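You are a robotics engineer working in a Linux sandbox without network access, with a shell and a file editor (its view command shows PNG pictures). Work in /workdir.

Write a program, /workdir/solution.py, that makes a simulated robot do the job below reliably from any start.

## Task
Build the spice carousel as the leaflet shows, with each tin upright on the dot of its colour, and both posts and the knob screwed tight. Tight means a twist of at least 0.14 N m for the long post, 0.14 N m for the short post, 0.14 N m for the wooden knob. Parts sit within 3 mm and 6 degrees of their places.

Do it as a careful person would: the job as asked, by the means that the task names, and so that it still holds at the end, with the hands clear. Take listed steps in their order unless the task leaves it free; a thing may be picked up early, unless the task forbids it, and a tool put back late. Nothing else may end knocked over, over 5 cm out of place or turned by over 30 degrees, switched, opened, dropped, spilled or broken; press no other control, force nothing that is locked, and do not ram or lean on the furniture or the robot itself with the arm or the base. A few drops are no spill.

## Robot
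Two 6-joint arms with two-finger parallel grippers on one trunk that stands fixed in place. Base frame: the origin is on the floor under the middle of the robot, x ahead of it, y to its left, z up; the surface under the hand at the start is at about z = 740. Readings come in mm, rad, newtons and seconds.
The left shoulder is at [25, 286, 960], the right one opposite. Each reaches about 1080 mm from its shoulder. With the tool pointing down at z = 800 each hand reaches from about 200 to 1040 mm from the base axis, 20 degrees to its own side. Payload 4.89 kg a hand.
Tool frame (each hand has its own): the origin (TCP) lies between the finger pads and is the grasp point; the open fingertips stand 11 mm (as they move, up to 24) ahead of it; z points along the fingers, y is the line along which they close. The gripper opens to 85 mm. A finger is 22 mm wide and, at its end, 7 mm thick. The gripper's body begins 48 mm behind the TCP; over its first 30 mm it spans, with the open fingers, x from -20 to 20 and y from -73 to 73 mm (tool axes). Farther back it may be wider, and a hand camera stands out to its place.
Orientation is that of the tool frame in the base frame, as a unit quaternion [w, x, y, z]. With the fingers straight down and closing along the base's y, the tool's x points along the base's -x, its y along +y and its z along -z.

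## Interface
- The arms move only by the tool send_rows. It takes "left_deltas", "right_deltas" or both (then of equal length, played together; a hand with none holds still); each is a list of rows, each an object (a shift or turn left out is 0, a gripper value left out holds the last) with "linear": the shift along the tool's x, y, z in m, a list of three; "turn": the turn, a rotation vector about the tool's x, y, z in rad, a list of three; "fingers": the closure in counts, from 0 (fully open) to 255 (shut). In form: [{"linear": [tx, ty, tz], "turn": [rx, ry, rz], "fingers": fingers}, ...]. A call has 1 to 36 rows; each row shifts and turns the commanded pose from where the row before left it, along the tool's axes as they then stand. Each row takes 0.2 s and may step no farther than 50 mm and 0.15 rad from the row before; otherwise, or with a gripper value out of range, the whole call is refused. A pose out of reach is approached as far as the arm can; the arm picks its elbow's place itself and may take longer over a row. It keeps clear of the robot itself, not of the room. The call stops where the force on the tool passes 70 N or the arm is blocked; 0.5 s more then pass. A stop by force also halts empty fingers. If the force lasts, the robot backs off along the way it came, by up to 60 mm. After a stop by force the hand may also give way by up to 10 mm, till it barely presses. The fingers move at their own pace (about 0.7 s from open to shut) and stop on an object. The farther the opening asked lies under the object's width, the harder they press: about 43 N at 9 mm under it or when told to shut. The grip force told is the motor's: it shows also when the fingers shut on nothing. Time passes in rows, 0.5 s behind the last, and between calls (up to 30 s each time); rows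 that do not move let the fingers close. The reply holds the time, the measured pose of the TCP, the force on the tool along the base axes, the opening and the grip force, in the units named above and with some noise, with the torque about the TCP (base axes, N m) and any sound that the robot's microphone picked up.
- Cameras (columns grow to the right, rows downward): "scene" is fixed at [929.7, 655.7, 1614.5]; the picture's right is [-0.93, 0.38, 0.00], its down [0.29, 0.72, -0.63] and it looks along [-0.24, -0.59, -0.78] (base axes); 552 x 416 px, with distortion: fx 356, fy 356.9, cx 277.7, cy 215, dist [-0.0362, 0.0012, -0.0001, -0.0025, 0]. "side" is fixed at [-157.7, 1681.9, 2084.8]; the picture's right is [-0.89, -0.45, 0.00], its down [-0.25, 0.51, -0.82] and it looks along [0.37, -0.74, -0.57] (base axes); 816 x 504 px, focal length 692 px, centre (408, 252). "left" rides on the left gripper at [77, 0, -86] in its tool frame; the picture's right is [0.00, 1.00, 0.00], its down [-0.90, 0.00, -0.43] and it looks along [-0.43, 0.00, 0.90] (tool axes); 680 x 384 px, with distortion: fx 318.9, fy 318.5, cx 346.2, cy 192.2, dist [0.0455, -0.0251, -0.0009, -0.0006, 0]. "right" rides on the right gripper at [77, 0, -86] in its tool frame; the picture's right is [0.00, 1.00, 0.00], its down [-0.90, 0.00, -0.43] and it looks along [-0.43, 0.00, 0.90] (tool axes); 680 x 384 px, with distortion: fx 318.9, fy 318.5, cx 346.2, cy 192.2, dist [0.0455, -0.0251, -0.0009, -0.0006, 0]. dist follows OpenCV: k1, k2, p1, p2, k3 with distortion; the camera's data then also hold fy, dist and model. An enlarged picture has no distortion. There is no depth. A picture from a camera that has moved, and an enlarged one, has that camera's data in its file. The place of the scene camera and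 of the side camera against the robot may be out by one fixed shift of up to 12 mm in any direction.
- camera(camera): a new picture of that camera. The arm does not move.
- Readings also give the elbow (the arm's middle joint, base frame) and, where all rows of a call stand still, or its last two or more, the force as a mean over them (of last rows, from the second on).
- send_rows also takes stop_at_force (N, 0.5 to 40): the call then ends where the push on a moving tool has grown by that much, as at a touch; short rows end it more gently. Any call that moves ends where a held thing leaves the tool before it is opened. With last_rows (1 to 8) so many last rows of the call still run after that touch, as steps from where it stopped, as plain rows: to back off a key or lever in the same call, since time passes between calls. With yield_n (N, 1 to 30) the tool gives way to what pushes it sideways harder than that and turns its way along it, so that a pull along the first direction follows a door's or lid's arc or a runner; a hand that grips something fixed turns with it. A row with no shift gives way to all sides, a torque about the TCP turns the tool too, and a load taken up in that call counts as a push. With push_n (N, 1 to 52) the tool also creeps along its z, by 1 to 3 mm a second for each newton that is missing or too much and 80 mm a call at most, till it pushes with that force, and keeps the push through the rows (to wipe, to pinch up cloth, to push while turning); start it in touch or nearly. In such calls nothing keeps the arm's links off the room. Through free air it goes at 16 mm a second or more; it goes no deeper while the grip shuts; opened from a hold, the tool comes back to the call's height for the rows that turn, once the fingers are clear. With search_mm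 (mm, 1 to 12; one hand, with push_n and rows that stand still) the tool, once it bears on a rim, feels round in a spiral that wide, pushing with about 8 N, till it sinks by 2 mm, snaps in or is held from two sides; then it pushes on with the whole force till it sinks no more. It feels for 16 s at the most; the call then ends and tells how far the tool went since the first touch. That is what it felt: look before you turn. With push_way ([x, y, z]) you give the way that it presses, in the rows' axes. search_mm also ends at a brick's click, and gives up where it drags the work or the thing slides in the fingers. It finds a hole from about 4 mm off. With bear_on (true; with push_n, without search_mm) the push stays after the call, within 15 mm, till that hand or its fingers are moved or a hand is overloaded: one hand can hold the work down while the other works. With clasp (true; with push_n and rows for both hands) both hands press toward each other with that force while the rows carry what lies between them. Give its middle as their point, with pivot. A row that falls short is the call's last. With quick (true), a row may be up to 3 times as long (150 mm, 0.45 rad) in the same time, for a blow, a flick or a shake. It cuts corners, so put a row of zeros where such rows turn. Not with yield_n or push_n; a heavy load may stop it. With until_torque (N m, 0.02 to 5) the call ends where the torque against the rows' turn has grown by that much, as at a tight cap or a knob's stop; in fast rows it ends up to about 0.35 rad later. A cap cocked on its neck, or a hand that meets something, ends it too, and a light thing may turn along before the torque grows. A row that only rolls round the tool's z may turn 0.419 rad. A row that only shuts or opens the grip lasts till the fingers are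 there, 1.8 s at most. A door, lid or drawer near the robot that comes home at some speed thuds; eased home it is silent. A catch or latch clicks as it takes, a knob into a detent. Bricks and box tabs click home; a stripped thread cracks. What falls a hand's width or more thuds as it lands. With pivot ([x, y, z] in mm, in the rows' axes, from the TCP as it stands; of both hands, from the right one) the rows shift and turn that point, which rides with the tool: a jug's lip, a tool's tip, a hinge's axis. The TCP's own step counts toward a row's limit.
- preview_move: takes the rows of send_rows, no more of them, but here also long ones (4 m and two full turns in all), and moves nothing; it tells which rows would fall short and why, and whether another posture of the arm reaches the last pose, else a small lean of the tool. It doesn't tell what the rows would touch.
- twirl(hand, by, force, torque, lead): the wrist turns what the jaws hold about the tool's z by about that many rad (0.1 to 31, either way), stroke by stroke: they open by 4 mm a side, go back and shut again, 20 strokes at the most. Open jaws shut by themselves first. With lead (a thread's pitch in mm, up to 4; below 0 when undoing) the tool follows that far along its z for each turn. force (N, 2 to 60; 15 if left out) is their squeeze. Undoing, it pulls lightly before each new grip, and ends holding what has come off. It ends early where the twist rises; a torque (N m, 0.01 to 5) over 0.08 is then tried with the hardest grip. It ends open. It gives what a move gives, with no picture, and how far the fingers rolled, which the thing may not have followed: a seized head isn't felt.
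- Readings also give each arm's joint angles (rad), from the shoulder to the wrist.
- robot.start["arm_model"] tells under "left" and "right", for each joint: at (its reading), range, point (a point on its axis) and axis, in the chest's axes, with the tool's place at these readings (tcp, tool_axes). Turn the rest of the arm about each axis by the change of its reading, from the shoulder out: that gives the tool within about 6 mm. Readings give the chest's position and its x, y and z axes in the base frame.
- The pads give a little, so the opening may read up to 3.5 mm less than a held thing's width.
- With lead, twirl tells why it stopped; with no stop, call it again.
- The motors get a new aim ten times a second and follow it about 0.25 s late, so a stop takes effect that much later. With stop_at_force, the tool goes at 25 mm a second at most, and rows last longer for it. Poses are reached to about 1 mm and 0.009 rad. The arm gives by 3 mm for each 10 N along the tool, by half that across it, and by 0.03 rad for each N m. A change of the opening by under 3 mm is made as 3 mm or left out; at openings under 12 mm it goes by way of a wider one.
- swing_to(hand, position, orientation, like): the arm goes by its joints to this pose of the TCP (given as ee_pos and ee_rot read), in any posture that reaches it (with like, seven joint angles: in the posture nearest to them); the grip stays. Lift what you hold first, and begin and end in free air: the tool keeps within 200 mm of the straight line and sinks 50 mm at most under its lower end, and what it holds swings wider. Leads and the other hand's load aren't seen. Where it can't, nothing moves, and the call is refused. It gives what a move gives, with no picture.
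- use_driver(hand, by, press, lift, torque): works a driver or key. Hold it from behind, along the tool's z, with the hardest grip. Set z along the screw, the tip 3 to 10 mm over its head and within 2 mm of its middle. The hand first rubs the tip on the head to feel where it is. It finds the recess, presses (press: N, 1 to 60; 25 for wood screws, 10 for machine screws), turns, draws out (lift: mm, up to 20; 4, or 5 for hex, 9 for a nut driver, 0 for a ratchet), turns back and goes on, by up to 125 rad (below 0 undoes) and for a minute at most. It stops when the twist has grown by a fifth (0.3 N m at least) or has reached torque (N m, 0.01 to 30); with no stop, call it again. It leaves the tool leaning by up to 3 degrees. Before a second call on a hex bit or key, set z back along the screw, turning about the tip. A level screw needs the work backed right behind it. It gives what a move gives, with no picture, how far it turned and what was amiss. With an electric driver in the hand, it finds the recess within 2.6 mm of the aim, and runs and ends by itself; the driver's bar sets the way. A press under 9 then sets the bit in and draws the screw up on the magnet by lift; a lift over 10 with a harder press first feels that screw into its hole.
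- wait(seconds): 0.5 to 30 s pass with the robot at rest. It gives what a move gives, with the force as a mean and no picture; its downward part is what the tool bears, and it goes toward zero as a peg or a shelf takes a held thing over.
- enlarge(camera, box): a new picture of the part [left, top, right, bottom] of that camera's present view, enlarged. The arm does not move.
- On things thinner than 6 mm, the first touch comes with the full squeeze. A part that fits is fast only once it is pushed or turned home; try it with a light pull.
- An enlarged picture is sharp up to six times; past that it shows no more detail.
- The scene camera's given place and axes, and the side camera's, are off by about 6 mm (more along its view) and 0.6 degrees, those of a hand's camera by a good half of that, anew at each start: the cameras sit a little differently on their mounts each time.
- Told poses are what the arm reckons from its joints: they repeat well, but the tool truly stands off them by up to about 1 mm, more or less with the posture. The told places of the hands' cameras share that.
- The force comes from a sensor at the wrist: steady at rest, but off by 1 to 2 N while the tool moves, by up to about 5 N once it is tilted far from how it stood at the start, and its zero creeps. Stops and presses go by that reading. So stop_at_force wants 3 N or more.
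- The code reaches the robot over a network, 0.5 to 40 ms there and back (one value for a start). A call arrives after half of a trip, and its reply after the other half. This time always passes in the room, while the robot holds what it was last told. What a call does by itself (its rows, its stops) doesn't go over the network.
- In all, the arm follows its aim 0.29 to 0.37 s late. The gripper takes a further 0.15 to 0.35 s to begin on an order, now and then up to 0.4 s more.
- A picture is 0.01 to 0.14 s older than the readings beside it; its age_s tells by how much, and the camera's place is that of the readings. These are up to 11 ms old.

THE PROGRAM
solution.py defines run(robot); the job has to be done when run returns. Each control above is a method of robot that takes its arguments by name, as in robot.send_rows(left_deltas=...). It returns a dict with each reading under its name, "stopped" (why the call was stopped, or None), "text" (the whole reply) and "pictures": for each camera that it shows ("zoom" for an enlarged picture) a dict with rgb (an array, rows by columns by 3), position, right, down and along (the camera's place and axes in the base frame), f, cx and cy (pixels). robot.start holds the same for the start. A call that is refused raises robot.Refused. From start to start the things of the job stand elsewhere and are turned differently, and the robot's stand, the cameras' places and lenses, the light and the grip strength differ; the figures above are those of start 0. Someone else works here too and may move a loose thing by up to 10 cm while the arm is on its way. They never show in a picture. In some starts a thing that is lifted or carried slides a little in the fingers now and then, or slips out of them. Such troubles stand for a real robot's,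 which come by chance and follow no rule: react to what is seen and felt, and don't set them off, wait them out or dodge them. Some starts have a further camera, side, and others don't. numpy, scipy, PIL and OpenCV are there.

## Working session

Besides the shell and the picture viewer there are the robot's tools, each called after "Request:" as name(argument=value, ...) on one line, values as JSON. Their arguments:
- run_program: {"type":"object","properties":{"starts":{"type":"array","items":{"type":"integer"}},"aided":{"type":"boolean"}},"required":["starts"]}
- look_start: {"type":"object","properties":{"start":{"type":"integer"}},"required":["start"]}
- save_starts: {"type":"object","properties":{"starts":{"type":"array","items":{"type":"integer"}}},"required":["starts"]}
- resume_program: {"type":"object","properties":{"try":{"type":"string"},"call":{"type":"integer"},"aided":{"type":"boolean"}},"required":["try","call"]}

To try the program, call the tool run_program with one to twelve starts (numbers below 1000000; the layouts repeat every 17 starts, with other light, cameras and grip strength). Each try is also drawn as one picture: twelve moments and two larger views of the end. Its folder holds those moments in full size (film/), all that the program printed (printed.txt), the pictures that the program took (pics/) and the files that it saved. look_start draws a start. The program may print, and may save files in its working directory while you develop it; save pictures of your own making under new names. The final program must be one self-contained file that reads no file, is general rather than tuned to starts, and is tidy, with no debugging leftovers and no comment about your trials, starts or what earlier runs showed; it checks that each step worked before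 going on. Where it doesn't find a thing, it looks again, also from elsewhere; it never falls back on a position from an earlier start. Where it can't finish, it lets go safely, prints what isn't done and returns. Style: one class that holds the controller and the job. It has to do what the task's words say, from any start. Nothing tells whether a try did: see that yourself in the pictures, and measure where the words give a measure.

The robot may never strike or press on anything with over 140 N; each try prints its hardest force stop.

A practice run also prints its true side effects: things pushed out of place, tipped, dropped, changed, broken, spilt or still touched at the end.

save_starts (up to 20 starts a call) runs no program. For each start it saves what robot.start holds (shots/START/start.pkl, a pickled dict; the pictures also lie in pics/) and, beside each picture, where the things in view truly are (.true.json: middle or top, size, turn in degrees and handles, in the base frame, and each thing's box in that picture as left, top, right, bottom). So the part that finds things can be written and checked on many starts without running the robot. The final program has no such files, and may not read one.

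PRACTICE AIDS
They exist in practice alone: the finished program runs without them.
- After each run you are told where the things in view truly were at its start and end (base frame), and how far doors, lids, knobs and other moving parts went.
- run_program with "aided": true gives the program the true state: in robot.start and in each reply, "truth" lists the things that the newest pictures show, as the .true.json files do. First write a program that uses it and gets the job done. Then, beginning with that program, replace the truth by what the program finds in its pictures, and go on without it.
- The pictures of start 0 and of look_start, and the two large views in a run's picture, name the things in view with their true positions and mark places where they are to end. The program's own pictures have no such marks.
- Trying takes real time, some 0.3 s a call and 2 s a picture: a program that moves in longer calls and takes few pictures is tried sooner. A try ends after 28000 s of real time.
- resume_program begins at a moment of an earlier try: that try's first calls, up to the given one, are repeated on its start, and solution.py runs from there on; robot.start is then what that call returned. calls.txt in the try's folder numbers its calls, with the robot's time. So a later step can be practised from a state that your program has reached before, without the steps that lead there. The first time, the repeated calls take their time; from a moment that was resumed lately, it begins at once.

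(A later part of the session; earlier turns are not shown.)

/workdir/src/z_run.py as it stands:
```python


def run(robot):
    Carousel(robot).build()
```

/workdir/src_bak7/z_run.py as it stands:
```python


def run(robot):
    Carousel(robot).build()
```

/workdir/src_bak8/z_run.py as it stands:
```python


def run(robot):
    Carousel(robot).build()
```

```bash
cd /workdir && ls && cat build.py lint.py && wc -l src/* && python build.py && python lint.py
```

```text
_all.py
alltruth.txt
build.py
c_detect_old.txt
crops.py
dev.py
devruns
dims.py
dump.py
e1.py
e2.py
e3.py
e4.py
ed.py
final_a.py
lib0.py
lint.py
m1.png
m2.png
m_beige.png
m_grey.png
m_red.png
mont.py
offs.py
pics
runs
shots
solution.py
src
src_bak6
src_bak7
src_bak8
start0
summ.sh
sv
t1.py
t10.py
t11.py
t12.py
t13.py
t14.py
t15.py
t16.py
t17.py
t18.py
t19.py
t2.py
t20.py
t21.py
t22.py
t23.py
t24.py
t25.py
t26.py
t27.py
t28.py
t29.py
t3.py
t30.py
t31.py
t32.py
t33.py
t34.py
t35.py
t36.py
t37.py
t4.py
t5.py
t6.py
t7.py
t8.py
t9.py
import glob,sys
# build.py [devfile]  -> solution.py
s=''.join(open(f).read() for f in sorted(glob.glob('/workdir/src/[a-y]_*.py')))
s+=''.join(open(f).read() for f in sys.argv[1:]) if len(sys.argv)>1 else open('/workdir/src/z_run.py').read()
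if len(sys.argv)==1: s=''.join(l for l in s.splitlines(True) if not l.strip().startswith('self.note(') and not l.rstrip().endswith('# dev'))
compile(s,'solution.py','exec')
open('/workdir/solution.py','w').write(s)
import ast,builtins,re,sys
src=open('solution.py').read(); t=ast.parse(src)
import symtable
top={s.get_name() for s in symtable.symtable(src,'s','exec').get_symbols() if s.is_assigned() or s.is_imported() or s.is_namespace()}
def walk(st,path):
    for s in st.get_symbols():
        n=s.get_name()
        if s.is_global() and n not in top and not hasattr(builtins,n): print('undefined',path,n)
        if st.get_type()=='function' and s.is_local() and n in top and not n.startswith('.'): print('shadow',path,n)
    for c in st.get_children(): walk(c,path+'.'+c.get_name())
walk(symtable.symtable(src,'s','exec'),'')
for n in top:
    if len(re.findall(r'\b'+n+r'\b',src))<2: print('unused',n)
for f in ast.walk(t):
    if isinstance(f,ast.FunctionDef):
        if len(re.findall(r'\b'+f.name+r'\b',src))<2 and f.name not in('run','__init__'): print('unused',f.name)
        st={x.id for x in ast.walk(f) if isinstance(x,ast.Name) and isinstance(x.ctx,ast.Store)}|{a.arg for a in f.args.args}; ld={x.id for x in ast.walk(f) if isinstance(x,ast.Name) and isinstance(x.ctx,ast.Load)}
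        for n in st-ld-{'_','self'}: print('unused var',f.name,n)
meths={f.name for c in t.body if isinstance(c,ast.ClassDef) for f in c.body if isinstance(f,ast.FunctionDef)}
attrs={x.attr for x in ast.walk(t) if isinstance(x,ast.Attribute) and isinstance(x.value,ast.Name) and x.value.id=='self' and isinstance(x.ctx,ast.Store)}
for x in ast.walk(t):
    if isinstance(x,ast.Attribute) and isinstance(x.value,ast.Name) and x.value.id=='self' and x.attr not in meths|attrs: print('no attr',x.attr)
   310 src/a_geom.py
   229 src/b_vision.py
   294 src/c_detect.py
   149 src/d_arm.py
   160 src/m_move.py
   302 src/n_see.py
    96 src/o_plan.py
   351 src/p_job.py
     4 src/z_run.py
  1895 total
shadow .Carousel.tour aside
shadow .Carousel.find_lid aside
shadow .Carousel.plan aside
```

```bash
cd /workdir && cat src/n_see.py
```

```text
    # Looking

    def picture(self, hand, target=None, radius=None):
        """A view from the hand's camera: the whole picture, or enlarged to a ball round a target."""
        lens, tool = self.lenses[hand], self.tool(hand)
        box = [0, 0, *lens.size]
        if target is not None:
            pixel, depth = project(lens, apply(lens.tool @ np.linalg.inv(tool), target))
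            half = np.minimum(max(lens.f * radius / depth, lens.size[1] / 10) * lens.size / lens.size[1], lens.size / 2)
            pixel = np.clip(pixel, half, lens.size - half)
            box = [*np.ceil(pixel - half), *np.floor(pixel + half)]
        picture = self.call('enlarge', camera=hand, box=[int(side) for side in box])['pictures']['zoom']
        view = make_view(picture, tool, self.width(hand), self.mounts[hand])
        view.white = lens.white = view.white if target is None else lens.white
        return view

    def eye_pose(self, hand, target, azimuth, zenith, distance):
        """The tool pose from which the camera looks at a target, toward an azimuth and so far off the vertical."""
        lens = np.linalg.inv(self.lenses[hand].tool) @ self.lenses[hand].told
        rot = turn(azimuth * Z) @ turn((angle(lens[:3, 2], Z) - zenith) * Y) @ DOWN
        return frame(rot, target - rot @ (lens[:3, 3] + distance * lens[:3, 2]))

    def look(self, hand, target, azimuth, zenith, distance):
        """A list with the view of a target, as near to the one asked (angles in degrees) as the arm can take it."""
        asked = np.radians(azimuth), np.radians(zenith), distance
        easiest = bearing(target - self.arms[hand].base), np.radians(zenith + 28), 1.2 * distance
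        poses = np.array([self.eye_pose(hand, target, *way) for way in np.linspace(asked, easiest, 11)])
        clear = self.roomy(hand, poses, 35)
        if not clear.any():
            return []
        self.open_at(hand, poses[np.argmax(clear)])
        return [self.picture(hand)]

    def find_fixtures(self):
        """Finds the boards from high above, then the leaflet behind them."""
        views = []
        for reach in (660, 800):
            for hand in HANDS:
                target = np.array([reach, self.arms[hand].base[1] * 0.7, self.level])
                views += self.look(hand, target, 0, reach / 8 - 68, 550)
            boards = find_boards(views, (200, 1250, -850, 850), self.level)
            if len(boards) == 2:
                break
        else:
            raise Trouble('the two boards are not in sight')
        for board in boards:
            search(board, views, variations(board, lattice(X, Y, (24, 24), 4), yaws((-2, 0, 2))), 3)
        fit(boards, views, (6, 4, 3), FLAT)
        between = np.mean([apply(board.pose, SHAPES[board.kind].size[0] / 2 * X) for board in boards], 0)
        leaflet = Record(kind='leaflet', pose=frame(boards[0].pose[:3, :3], between))
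        views = sum((self.look(hand, between + 120 * Z + side * 100 * Y, -side * 25, 48, 500)
                     for hand, side in (('left', 1), ('right', -1))), [])
        search(leaflet, views, variations(leaflet, lattice(X, Y, (100, 130), 5), yaws(range(-4, 5, 2))), 4)
        fit([leaflet], views, (8, 5, 3), FLAT)
        self.fixtures = boards + [leaflet]

    def tour(self):
        """Views of the table all round both boards; each tour takes them from other sides."""
        views, aside = [], (0, 35, -35)[self.tours % 3]
        self.tours += 1
        for hand, board in zip(HANDS, sorted(self.fixtures[:2], key=lambda board: board.pose[1, 3])):
            inward = -np.sign(self.arms[hand].base[1])
            for x, y, azimuth, zenith, distance in TOUR:
                target = apply(board.pose, (x, inward * y, 0))
                views += self.look(hand, target, inward * azimuth + aside, zenith, distance)
        return views

    def find_table(self, views):
        """Calibrates the cameras on the boards, sets the leaflet right and finds the four edges of the table."""
        boards, leaflet = self.fixtures[:2], self.fixtures[2]
        self.calibrate(views, boards, (9, 6, 4, 3, 2, 2), FLAT)
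        search(leaflet, views, variations(leaflet, lattice(X, Y, (14, 14), 2), yaws(range(-4, 5))), 1.5)
        fit([leaflet], views, (2, 1.5), (4, 4, 0.1, 1e-4, 1e-4, 0.02))
        centre, edges = np.mean([board.pose[:3, 3] for board in boards], 0), []
        for quarter, near in enumerate((240, 480, 220, 480)):
            edge = Record(kind='table edge', pose=frame(boards[0].pose[:3, :3] @ turn(quarter * np.pi / 2 * Z), centre))
            shifts = np.outer(np.arange(near, near + 320, 2), edge.pose[:3, 0])
            search(edge, views, variations(edge, shifts, yaws(range(-3, 4))), 2, self.fixtures)
            edges.append(edge)
        self.fixtures += edges

    def spots(self, step, margin):
        """A grid of points on the table and the boards, so far from the table's edges and the leaflet."""
        spots = np.mean([board.pose[:3, 3] for board in self.fixtures[:2]], 0) + lattice(X, Y, (550, 800), step)
        spots[:, 2] = ground_height(self.fixtures, spots)
        inside = np.min([(edge.pose[:3, 3] - spots) @ edge.pose[:3, 0] for edge in self.fixtures[3:]], 0)
        return spots[(inside > margin) & (thing_distance(self.fixtures[2:], drums([]), spots) > min(margin, 75))]

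    def calibrate(self, views, things, spans, leeway):
        """Corrects each hand camera's mount so that its views agree about these things."""
        for hand in HANDS:
            own = [view for view in views if view.mount is self.mounts[hand]]
            fit(things, own, spans, leeway, others=things, mount=self.mounts[hand])

    def find_fingers(self, views):
        """Measures where each hand's fingers are against its told tool point."""
        for hand in HANDS:
            shifts = []
            for view in views:
                if view.mount is self.mounts[hand]:
                    fingers = Record(kind='fingers', pose=view.tool)
                    unmasked = Record(**{**vars(view), 'tool': np.eye(4)})
                    fit([fingers], [unmasked], (4, 3, 2, 1.5, 1, 0.7), (4, 4, 4, 1e-4, 1e-4, 1e-4))
                    shifts.append(apply(np.linalg.inv(view.tool), fingers.pose[:3, 3]))
            self.offsets[hand] = shifted(self.offsets[hand], np.clip(np.median(shifts, 0), -2.5, 2.5))

    def detect(self, kind, count, views, known):
        """The best few parts of a kind that the views show beside the known ones."""
        found = guesses(kind, views, self.spots(6, 3), known, self.fixtures, count + 4)
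        found = [part for part in found if part.score > 0.7 * found[min(count, len(found)) - 1].score]
        for part in found:
            home_in(part, views, known, self.fixtures, (2.5, 2, 1.5, 1.2))
            part.score += likeness(kind, views, part.pose[None], 1.5, known + self.fixtures)[0]
        if self.built and kind == 'tin':
            found = [tin for tin in found if fits_colours(tin, views, known)]
        if self.built and sum(part.score > 0.9 for part in found) < count:
            below = known + [part for part in without(self.parts, *known) if part.kind != kind]
            more = fallen(kind, views, self.spots(6 if is_round(kind) else 9, 3), below, self.fixtures)
            found += [part for part in more if kind != 'tin' or fits_colours(part, views, known)]
        kept = []
        for part in sorted(found, key=lambda part: -part.score):
            if all(overlap(part, other) < 4 for other in known + kept):
                kept.append(part)
        return [part for part in kept[:count] if part.score > (0.55 if kind == 'tin' else 0.35)]

    def survey(self):
        """Looks over the whole table for the carousel as far as it is built, and for each part that has gone."""
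        if not self.fixtures:
            self.find_fixtures()
        views, first = self.tour(), len(self.fixtures) == 3
        if first:
            self.find_table(views)
        if self.built:
            self.find_built(views)
        known = self.built + [part for part in self.loose_parts() if self.has_stayed(part, views)]
        for kind, count in STOCK.items():
            missing = count - sum(part.kind == kind for part in known)
            found = self.detect(kind, missing, views, known) if missing else []
            if first and kind == 'tin':
                self.calibrate(views, known + found, (2, 1.5, 1.2, 1), (2, 2, 1, 0.02, 0.02, 0.05))
                fit(self.fixtures[:2], views, (5, 3, 2), FLAT, others=known + found)
                self.find_fingers(views)
            for part, name in zip(found, tin_names(found, views, known) if kind == 'tin' else [kind] * count):
                part.name, part.seen_by = name, None
                if not is_round(kind):
                    match_dots(part, [], views, [])
            self.note('found', kind=kind, found=found)
            known += found
        if self.built:
            self.unread |= {part.name for part in without(known, *self.parts) if part.kind == 'tin'}
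        self.parts = known
        for part in self.loose_parts():
            part.pose = tidied(part)
            if part.kind == 'foot' and not self.built:
                part.mate, part.step, part.sure = None, None, True
                self.built.append(part)
        if not self.built:
            raise Trouble('the foot is not in sight')
        self.park(HANDS[0])

    def find_built(self, views):
        """Finds the carousel as far as it is built, and which tins of its top tier are still in place."""
        mates = [part for part in self.built if not is_round(part.kind)] or self.built[:1]
        for mate in mates:
            self.find_mate(mate, views, 130 if mate is mates[0] else 0)
            self.measure_mate(mate, views, (3, 2, 1.2))
        for part in self.built:
            part.seen_by = None
        self.find_strays(mates[-1], views)

    def reopen(self, part):
        """Counts a fitted part as loose again, and its step as still to be done."""
        self.built = without(self.built, part)
        self.todo = sorted({*self.todo, part.step}, key=STEPS.index)

    def find_strays(self, carrier, views):
        """The tins that have left their dots on a carrier."""
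        group = self.group(carrier)
        self.note('seated', scores=[(tin.name[:3], round(agreement([tin], views, self.parts, 1.2), 2), self.shown(tin, views)) for tin in group])
        strays = [tin for tin in group[1:] if agreement([tin], views, self.parts, 1.2) < 0.25]
        if agreement(without(group, *strays), views, self.parts, 1.2) < 0.35:
            return []
        for tin in strays:
            self.reopen(tin)
        return strays

    def shown(self, part, views):
        """How many of a part's edge points the views should show."""
        return sum(len(edges_of(part, view, self.parts).points) for view in views)

    def has_stayed(self, part, views):
        """Whether the views show a loose part where it was."""
        others, part.seen_by = without(self.parts, part), None
        fit([part], views, (2.5, 2, 1.5, 1.2), (2, 2, 1, 0.03, 0.03, 0.03), others=others)
        if part.kind == 'tin' and colour_gap(tin_shade(part, views, others), part.name) > 0.4:
            return False
        return agreement([part], views, others, 1.2) > 0.35

    def viewpoints(self, hand, part):
        """Two tool poses from which the camera sees much of a part, and from well apart."""
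        distance = 150 + girth(part.kind) + length(part.kind) / 3
        ways = product(np.arange(12) * np.pi / 6, np.radians((26, 42, 55)), (distance, distance + 70))
        poses = np.array([self.eye_pose(hand, middle(part), *way) for way in ways])
        poses = poses[self.roomy(hand, poses, 22)]
        if len(poses) < 2:
            raise Trouble(f'the {hand} hand cannot look at the {part.kind}')
        lens = np.linalg.inv(self.lenses[hand].tool) @ self.lenses[hand].told
        eyes, worth = apply(poses, lens[:3, 3]), []
        for pose, eye in zip(poses, eyes):
            probes = outline(part, eye)[2]
            probes = probes[~drums_hide(drums([part]), probes, eye)]
            hidden = drums_hide(self.obstacles(part), probes, eye).mean()
            worth.append(-hidden - np.linalg.norm(eye - middle(part)) / 700 - 0.3 * angle(pose[:3, 2], -Z))
        rolls = posture(self.arms[hand], np.concatenate([poses, [self.tool(hand)]])).roll
        rays = eyes - middle(part)
        pairs = (np.add.outer(worth, worth) + 1.5 * np.minimum(angle(rays[:, None], rays), 0.75)
                 - 0.04 * (np.abs(np.subtract.outer(rolls[:-1], rolls[:-1])) + np.abs(rolls[:-1] - rolls[-1])[:, None]))
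        return poses[list(np.unravel_index(pairs.argmax(), pairs.shape))]

    def close_views(self, hand, part, whole=False):
        """Enlarged views of a part from two sides, each after a whole view if that is asked."""
        views = []
        for pose in self.viewpoints(hand, part):
            self.open_at(hand, pose)
            views += [self.picture(hand)] if whole else []
            views.append(self.picture(hand, middle(part), extent(part.kind)))
        return views

    def inspect(self, hand, part):
        """Measures a loose part from close by, and makes sure that its neighbours are where they were."""
        views = self.close_views(hand, part, whole=True)
        whole, near = views[::2], views[1::2]
        others = without(self.parts, part)
        spans = (2, 1.5, 1, 0.7, 0.5)
        spots = self.spots(5, 3)
        spots = spots[np.linalg.norm((spots - middle(part))[:, :2], axis=1) < 25]
        tries = [Record(kind=part.kind, pose=part.pose)]
        fit(tries, near, (3, *spans), (3, 3, 2, 0.05, 0.05, 0.05), others=others)
        tries[0].score = agreement(tries, near, others, spans[-1])
        if part.kind in ROLLING and (part.pose[2, 2] < 0.8 or tries[0].score < 0.4):
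            for guess in guesses(part.kind, near, spots, others, self.fixtures, 2):
                home_in(guess, near, others, self.fixtures, spans)
                tries.append(guess)
        best = max(tries, key=lambda attempt: attempt.score)
        self.note('inspect', part=part, best=best, near=near, whole=whole, others=others)
        if best.score < 0.33 or part.kind == 'tin' and colour_gap(tin_shade(best, near, others), part.name) > 0.5:
            raise Trouble(f'the {title(part.name)} is not where it was seen', part)
        flipped = part.kind == 'tin' and best.pose[:3, 2] @ part.pose[:3, 2] < 0
        part.pose, part.seen_by = (reversed_part(best) if flipped else best).pose, hand
        if part.kind == 'tin' and (part.pose[2, 2] < 0.8 or part.name in self.unread):
            self.find_lid(hand, part, near, others)
        part.pose = tidied(part)
        for other in without(others, *self.built):
            if other.kind not in SCREWED and np.linalg.norm(middle(other) - middle(part)) < 160:
                if self.shown(other, whole) > 80 and agreement([other], whole, self.parts, 2.5) < 0.25:
                    raise Trouble(f'the {title(other.name)} has been moved', other)

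    def find_lid(self, hand, tin, views, others):
        """Tells a tin's top by its label; if that is hidden while it lies, it is sought all round once it stands."""
        side, ahead = label_side(tin, views, others), bearing(middle(tin) - self.arms[hand].base)
        for aside in np.radians((90, -90, 0, 180, 45, -45)) if abs(tin.pose[2, 2]) > 0.8 else ():
            poses = np.array([self.eye_pose(hand, middle(tin), ahead + aside, 1.0, far) for far in (210, 280)])
            poses = poses[self.roomy(hand, poses, 22)]
            if len(poses) and not side:
                self.open_at(hand, poses[0])
                views, copy = [self.picture(hand, middle(tin), extent('tin'))], Record(kind='tin', pose=tin.pose)
                fit([copy], views, (2, 1.5, 1, 0.7), (1.5, 1.5, 1.5, 0.005, 0.005, 0.005), others=others)
                side = label_side(copy, views, others)
                self.note('label', part=copy, views=views, side=side)
        self.note('lid', name=tin.name, side=side)
        self.unread = self.unread - {tin.name} if side else self.unread | {tin.name}
        if side < 0:
            tin.pose = reversed_part(tin).pose

    def group(self, mate):
        """A carrier or the foot, and the tins that have been measured on it."""
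        return [mate] + [part for part in self.built if part.mate is mate and part.sure and part.kind == 'tin']

    def find_mate(self, mate, views, reach):
        """Finds roughly how far the foot or a carrier has been shifted, within a reach, and how far it has turned."""
        above = [part for part in self.built if part.pose[2, 3] > mate.pose[2, 3] + 100]
        count, others = len(pockets(mate.kind)), self.loose_parts() + above if reach < 20 else []
        tins = [part for part in self.built if part.mate is mate and part.kind == 'tin']
        turns = np.arange(-np.pi / count, np.pi / count, 0.06 if reach > 20 else 0.03) if count else [0]
        shifts = lattice(X, Y, (reach, reach), 5 if reach > 20 else 3)
        moves = variations(mate, shifts, np.outer(turns, Z)) @ np.linalg.inv(mate.pose)
        scores = sum(likeness(part.kind, views, moves @ part.pose, 2.5, others) * (3 if part is mate else 1)
                     for part in [mate, *tins])
        before = mate.pose
        carry([mate, *tins], moves[np.argmax(scores)])
        carry(without(self.built, mate, *tins), frame(np.eye(3), (mate.pose - before)[:3, 3]))
        if count:
            match_dots(mate, tins, views, above)

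    def measure_mate(self, mate, views, spans, leeway=3):
        """Measures the foot or a carrier, moves all that is built along with it, and tells how well the views agree."""
        group, before = self.group(mate), mate.pose
        tilt = leeway / 250 if any(part.mate is mate and part.kind == 'tin' for part in self.built) else 1e-4
        fit(group, views, spans, (leeway, leeway, leeway / 2, tilt, tilt, leeway / 60), others=self.parts, joined=True)
        carry(without(self.built, *group), frame(np.eye(3), (mate.pose - before)[:3, 3]))
        return agreement(group, views, self.parts, spans[-1])
```

```bash
cd /workdir && cat src/c_detect.py
```

```text
# Finding the parts

def stances(kind):
    """The ways in which a part may rest: its poses with its middle over the origin."""
    if not is_round(kind):
        return frame(turn(np.outer(np.arange(0, 2 * np.pi / len(pockets(kind)), 0.15), Z)), 0 * Z)
    rots = [np.eye(3), DOWN] if kind == 'knob' else [np.eye(3)]
    if kind in ROLLING:
        headings = np.arange(0, 2 * np.pi if kind in SCREWED else np.pi, np.pi / (18 if kind == 'long post' else 12))
        tilts = (0,) if kind in ('ring', 'long post') else (-0.3, 0, 0.3)
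        rots += [turn(yaw * Z) @ turn((np.pi / 2 + tilt) * Y) for yaw, tilt in product(headings, tilts)]
    return frame(rots, -length(kind) / 2 * np.array(rots)[:, :, 2])


def ground_height(fixtures, points):
    """The height of the table or the board under these points."""
    on_board = [np.all(2 * np.abs((points - board.pose[:3, 3]) @ board.pose[:3, :2]) < SHAPES[board.kind].size, -1)
                for board in fixtures[:2]]
    return fixtures[0].pose[2, 3] + BOARD_HEIGHT * np.any(on_board, 0)


def rested(kind, poses, fixtures):
    """The poses raised or lowered till the part just touches the table or a board."""
    axis = poses[:, :3, 2]
    down = unit(axis * axis[:, 2:] - Z + 1e-6 * X)
    gaps = np.inf
    for (low, high, radius), out in product(SHAPES[kind].drums, (down, 0 * down, -down)):
        for z in np.linspace(low, high, int((high - low) / 15) + 2):
            points = poses[:, :3, 3] + z * axis + radius * out
            gaps = np.minimum(gaps, points[:, 2] - ground_height(fixtures, points))
    return shifted(poses, -np.outer(gaps, Z))


def busy_spots(kind, views, spots, known):
    """Those spots round which most views show edges that the known things do not explain."""
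    total, count = np.zeros(len(spots)), np.full(len(spots), 0.3)
    for view in views:
        free = uncovered(view, known)
        pixels, depth = project(view, spots + min(girth(kind), length(kind) / 2) * Z)
        size = int(2.6 * girth(kind) * view.f / np.median(depth)) + 3
        edges = cv2.blur((np.linalg.norm(np.float32(view.grain), axis=2) > 0.5) * free, (size, size)) * size
        seen = sample(np.dstack([np.minimum(edges, 1.5) * free, free]), pixels)
        total, count = total + seen[:, 0], count + seen[:, 1]
    return spots[total > 0.9 * count]


def peaks(kind, poses, scores, count, apart, parallel):
    """Parts at the best poses that lie so far apart, or whose axes have less than this dot product."""
    found, centres, scores = [], apply(poses, length(kind) / 2 * Z), scores.copy()
    while len(found) < count and scores.max(initial=0) > 0:
        best = np.argmax(scores)
        found.append(Record(kind=kind, pose=poses[best], score=scores[best]))
        dots = poses[:, :3, 2] @ poses[best, :3, 2]
        aligned = (dots if parallel > 0.9 else np.abs(dots)) > parallel
        scores[aligned & (np.linalg.norm(centres - centres[best], axis=1) < apart)] = 0
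    return found


def guesses(kind, views, spots, known, fixtures, count):
    """So many distinct parts of this kind that may rest on the spots, the likeliest first."""
    spots = busy_spots(kind, views, spots, known + fixtures)
    spots = spots[np.all(drum_distance(drums(known), spots + 4 * Z) > 0.4 * girth(kind), axis=1)]
    poses = rested(kind, shifted(stances(kind)[:, None], spots).reshape(-1, 4, 4), fixtures)
    return peaks(kind, poses, likeness(kind, views, poses, 3.5, known + fixtures), count, min(girth(kind) + 2, 25), 0.7)


def home_in(part, views, known, fixtures, spans):
    """Takes a rough guess of a loose part to the pose that fits best; if it lies, also aslant or turned round."""
    axis, lies = part.pose[:3, 2], abs(part.pose[2, 2]) < 0.8
    if lies:
        side = unit(np.cross(Z, axis))
        turns = lattice(side, Z, (0.41, 0.31), 0.1) + np.arcsin(axis[2]) * side
        shifts = lattice(np.cross(side, Z), side, (15, 9), 3)
        ways = [variations(way, shifts, turns) for way in (part, reversed_part(part))]
    else:
        turns = lattice(X, Y, (0.3, 0.3), 0.1) + rotvec(swing(axis, np.sign(axis[2]) * Z))
        turns = turns if is_round(part.kind) else yaws(range(-6, 7, 2))
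        ways = [variations(part, lattice(X, Y, (4, 4), 2), turns)]
    poses = rested(part.kind, np.concatenate(ways), fixtures)
    scores = likeness(part.kind, views, poses, 1.8, known + fixtures)
    tries = peaks(part.kind, poses, scores, 10 if lies else 1, 5, 0.98)
    for attempt in tries:
        fit([attempt], views, spans, (3, 3, 2, 0.07, 0.07, 0.07), others=known)
        attempt.score = agreement([attempt], views, known, spans[-1])
    best = max(tries, key=lambda attempt: attempt.score, default=Record(pose=part.pose, score=0))
    part.pose, part.score = best.pose, best.score


def relief(parts, fixtures):
    """A chart of the heights of whatever is uppermost: a pixel for each 2 mm from x = 0 and y = -1000 on."""
    grid = lattice(Y, X, (1000, 1000), 2) + 1000 * X
    chart, discs = np.float32(ground_height(fixtures, grid)).reshape(1001, 1001), []
    for row in drums(parts):
        base, axis, (span, radius) = row[:3], row[3:6], row[6:]
        discs += [(*(base + z * axis + radius * np.hypot(*axis[:2]) * Z), radius) for z in np.linspace(0, span, 6)]
    for x, y, top, radius in sorted(discs, key=lambda disc: disc[2]):
        cv2.circle(chart, (round(x / 2), round(y / 2 + 500)), round(radius / 2), top, -1)
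    return chart


def fallen(kind, views, spots, known, fixtures):
    """Parts of this kind that may lie on the known ones or lean on them, in any attitude."""
    chart, balls = relief(known, fixtures), spheres(Record(kind=kind))
    spots = spots[drum_distance(drums(known), spots + 25 * Z).min(1) < max(girth(kind), length(kind) / 2) + 10]
    widest, step = (0.32, 0.15) if not is_round(kind) else (3.0, 0.3) if kind in SCREWED else (1.6, 0.3)
    tilts = lattice(X, Y, (widest, widest), step)
    spins = np.eye(3)[None] if is_round(kind) else stances(kind)[:, :3, :3]
    poses = []
    for rot in (turn(tilts[np.linalg.norm(tilts, axis=1) < widest])[:, None] @ spins).reshape(-1, 3, 3):
        base = spots - length(kind) / 2 * rot[:, 2]
        points = np.float32(base[:, None] + balls[:, :3] @ rot.T)
        gaps = points[..., 2] - balls[:, 3] - sample(chart, points[..., :2] / 2 + [0, 500])
        poses.append(frame(rot, base - np.outer(gaps.min(1), Z)))
    poses, others = np.concatenate(poses), upstanding(known) + fixtures
    found = peaks(kind, poses, likeness(kind, views, poses, 3.5, others), 10, 10, 0.85)
    shifts = np.vstack([z * Z + lattice(X, Y, (6, 6), 3) for z in range(-6, 7, 3)])
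    for part in found:
        search(part, views, variations(part, shifts, lattice(*part.pose[:3, :2].T, (0.7 * step,) * 2, step / 3)), 1.8, others)
        fit([part], views, (4, 2.5, 2, 1.5, 1.2), (3, 3, 3, 0.07, 0.07, 0.07), others=known)
        part.score = agreement([part], views, known, 1.2) + likeness(kind, views, part.pose[None], 1.5, others)[0]
    return found


def upstanding(parts):
    """Those parts that are not wide and low, so that nothing is to be seen on top of them."""
    return [part for part in parts if part.kind in ROLLING]


def reversed_part(part):
    """The part with its ends swapped."""
    body = max(high for _, high, radius in SHAPES[part.kind].drums if radius > 9)
    return Record(kind=part.kind, pose=part.pose @ frame(turn(np.pi * X), body * Z))


def find_boards(views, area, level):
    """The two boards, as the rectangles of their sizes that are much browner just inside than just outside."""
    cell = 4.0
    xs, ys = np.arange(area[0], area[1], cell), np.arange(area[2], area[3], cell)
    points = np.stack(np.meshgrid(xs, ys, [level + BOARD_HEIGHT], indexing='ij'), -1)[:, :, 0]
    brown, known = np.zeros((2, len(xs), len(ys)))
    for view in views:
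        rgb = sample(view.rgb / view.white, project(view, points)[0])
        seen = in_sight(view, points.reshape(-1, 3), ()).reshape(points.shape[:2]) & (rgb.max(-1) > 0.35)
        brown += seen * np.clip((rgb[..., 0] - rgb[..., 2]) / (rgb[..., 0] + rgb[..., 2] + 0.3), 0, 0.2)
        known += seen
    brown, known = (brown / np.maximum(known, 1)).astype(np.float32), (known > 0).astype(np.float32)
    grid = np.stack(np.meshgrid(*[cell * np.arange(-60, 61)] * 2, [0], indexing='ij'), -1)[:, :, 0]
    turns, kinds, scores = turn(yaws(range(-9, 10, 3))), ('carrier board', 'tin board'), []
    for kind, rot in product(kinds, turns):
        out = np.max(np.abs(grid @ rot)[..., :2] - np.array(SHAPES[kind].size) / 2, -1)
        means = []
        for band in ((out < -2) & (out > -16), (out > 2) & (out < 16)):
            total, share = (cv2.filter2D(image, -1, band / band.sum(), borderType=cv2.BORDER_CONSTANT)
                            for image in (brown, known))
            means.append(total / np.maximum(share, 0.6))
        scores.append(means[0] - means[1])
    scores, points = np.reshape(scores, (2, len(turns), -1)), points.reshape(-1, 3)
    first = points[scores.max((0, 1)).argmax()]
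    near = np.linalg.norm(points - first, axis=1) < 280
    pairings = [scores * np.array(sides)[:, None] for sides in ((near, ~near), (~near, near))]
    scores = max(pairings, key=lambda pairing: pairing.max((1, 2)).sum())
    boards = []
    for kind, score in zip(kinds, scores):
        yaw, at = np.unravel_index(score.argmax(), score.shape)
        if score.max() > 0.04:
            boards.append(Record(kind=kind, pose=frame(turns[yaw], points[at] - BOARD_HEIGHT * Z)))
    return boards


def shade(views, points, normals, blockers):
    """The usual colour of these surface points against the table's."""
    samples = [np.zeros((0, 3))]
    for view in views:
        seen = in_sight(view, points, blockers) & (np.sum(unit(camera(view)[:3, 3] - points) * normals, 1) > 0.7)
        if seen.any():
            samples.append(sample(view.rgb, project(view, points[seen])[0]) / view.white)
    samples = np.concatenate(samples)
    return np.median(samples, 0) if len(samples) > 3 else np.full(3, np.nan)


def tin_shade(tin, views, others):
    """The colour of a tin where it faces upward, clear of its label."""
    rim = circle(0, 1, 16)[0]
    points = apply(tin.pose, np.vstack([22 * rim + 11 * Z, 22 * rim + 59 * Z, 12 * rim, 12 * rim + 70 * Z]))
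    normals = np.vstack([rim, rim, 0 * rim - Z, 0 * rim + Z]) @ tin.pose[:3, :3].T
    up = normals[:, 2] > 0.6
    return shade(views, points[up], normals[up], drums(without(others, tin)))


def colour_gap(seen, colour):
    """How unlike a shade is to one of the tins' colours; brightness counts for little."""
    ratio = np.log((seen + 0.08) / (np.array(TINTS[colour]) + 0.08))
    return np.nan_to_num(np.linalg.norm(ratio - 0.5 * ratio.mean(-1, keepdims=True), axis=-1), nan=0.5)


def spare_colours(known):
    return [colour for colour in TINTS if all(part.name != colour for part in known)]


def fits_colours(tin, views, known):
    """Whether a tin has one of the colours that the known parts leave over."""
    return any(colour_gap(tin_shade(tin, views, known), colour) < 0.4 for colour in spare_colours(known))


def tin_names(tins, views, known):
    """The colours of some tins, out of those that the known parts leave over."""
    colours = spare_colours(known)
    shades = [tin_shade(tin, views, known + tins) for tin in tins]
    gaps = np.reshape([[colour_gap(seen, colour) for colour in colours] for seen in shades], (len(tins), len(colours)))
    return [colours[index] for index in linear_sum_assignment(gaps)[1]]


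def dot_gaps(carrier, tins, views, above):
    """For each pocket of a carrier: how unlike its dot, or the tin in it, is to the colour that belongs there."""
    gaps, filled = [], [tin.name for tin in tins]
    for colour, centre in zip(SHAPES[carrier.kind].colours, apply(carrier.pose, pockets(carrier.kind))):
        points = circle(centre + length('tin') * (colour in filled) * Z, 8, 8)[0]
        gaps.append(colour_gap(shade(views, points, Z, drums(tins + above)), colour))
    return np.array(gaps)


def carry(parts, move):
    for part in parts:
        part.pose = move @ part.pose


def about(pose, by):
    """The move that turns things by an angle about the z axis of a pose."""
    return pose @ frame(turn(by * Z), 0 * Z) @ np.linalg.inv(pose)


def match_dots(carrier, tins, views, above):
    """Turns a carrier with its tins by whole pockets till the colours are where the views show them."""
    count, gaps = len(pockets(carrier.kind)), []
    move = about(carrier.pose, 2 * np.pi / count)
    for _ in range(count):
        gaps.append(np.sum(dot_gaps(carrier, tins, views, above)))
        carry([carrier, *tins], move)
    carry([carrier, *tins], np.linalg.matrix_power(move, int(np.argmin(gaps))))


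def levelled(part):
    """A part's pose with its axis set vertical."""
    axis = part.pose[:3, 2]
    return variations(part, 0 * Z, rotvec(swing(axis, np.sign(axis[2]) * Z)))[0]


def tidied(part):
    """A loose part's pose, levelled if it stands; a ring's top is the face that is turned to the robot's chest."""
    if part.kind == 'ring' and part.pose[:3, 2] @ (1000 * Z - middle(part)) < 0:
        part = reversed_part(part)
    return levelled(part) if abs(part.pose[2, 2]) > 0.998 else part.pose


def extent(kind):
    """The radius of a ball round a part's middle that holds it with room to spare."""
    return np.hypot(girth(kind), length(kind) / 2) + 15


def centred(kind, pose):
    """A part's pose in the tool frame once the fingers have set it square and midway between them."""
    part, axis = Record(kind=kind, pose=pose), pose[:3, 2]
    square = unit(axis * (Y if abs(axis[1]) > 0.7 else X + Z))
    part.pose = variations(part, 0 * Z, rotvec(swing(axis, square)))[0]
    return shifted(part.pose, -middle(part) * Y)


def seat_of(name, mate, height):
    """The pose in which a part belongs: on its dot, or so high on its mate's axis."""
    at = pockets(mate.kind)[SHAPES[mate.kind].colours.index(name)] * [1, 1, 0] if name in TINTS else 0 * Z
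    return frame(np.eye(3), apply(mate.pose, at) + height * Z)


def label_side(tin, views, others):
    """1 if a tin's label lies toward the end taken for its top, as it should, -1 if toward the other, 0 if unseen."""
    axis, heights = tin.pose[:3, 2], np.arange(-20, 20.1, 0.5)
    arc, marks = np.arange(-1.1, 1.1, 0.025)[:, None, None], np.zeros(len(heights))
    for view in views:
        ray = camera(view)[:3, 3] - middle(tin)
        if abs(unit(ray) @ axis) < 0.65:
            side = unit(np.cross(axis, ray))
            out = np.cos(arc) * np.cross(side, axis) + np.sin(arc) * side
            points = middle(tin) + heights[:, None] * axis + 21.6 * out
            seen = in_sight(view, points.reshape(-1, 3), drums(others)).reshape(points.shape[:2]).all(1)
            skin = np.log(sample(view.rgb, project(view, points)[0]).mean(2) + 10)
            marks += np.sum(np.abs(skin - cv2.GaussianBlur(skin, (0, 0), 2))[seen] > 0.05, 0) * (np.abs(heights) < 14.5)
    lead = marks @ heights / (marks.sum() + 300)
    return np.sign(lead) * (abs(lead) > 1.1)


def title(name):
    return name + ' tin' if name in TINTS else name
```

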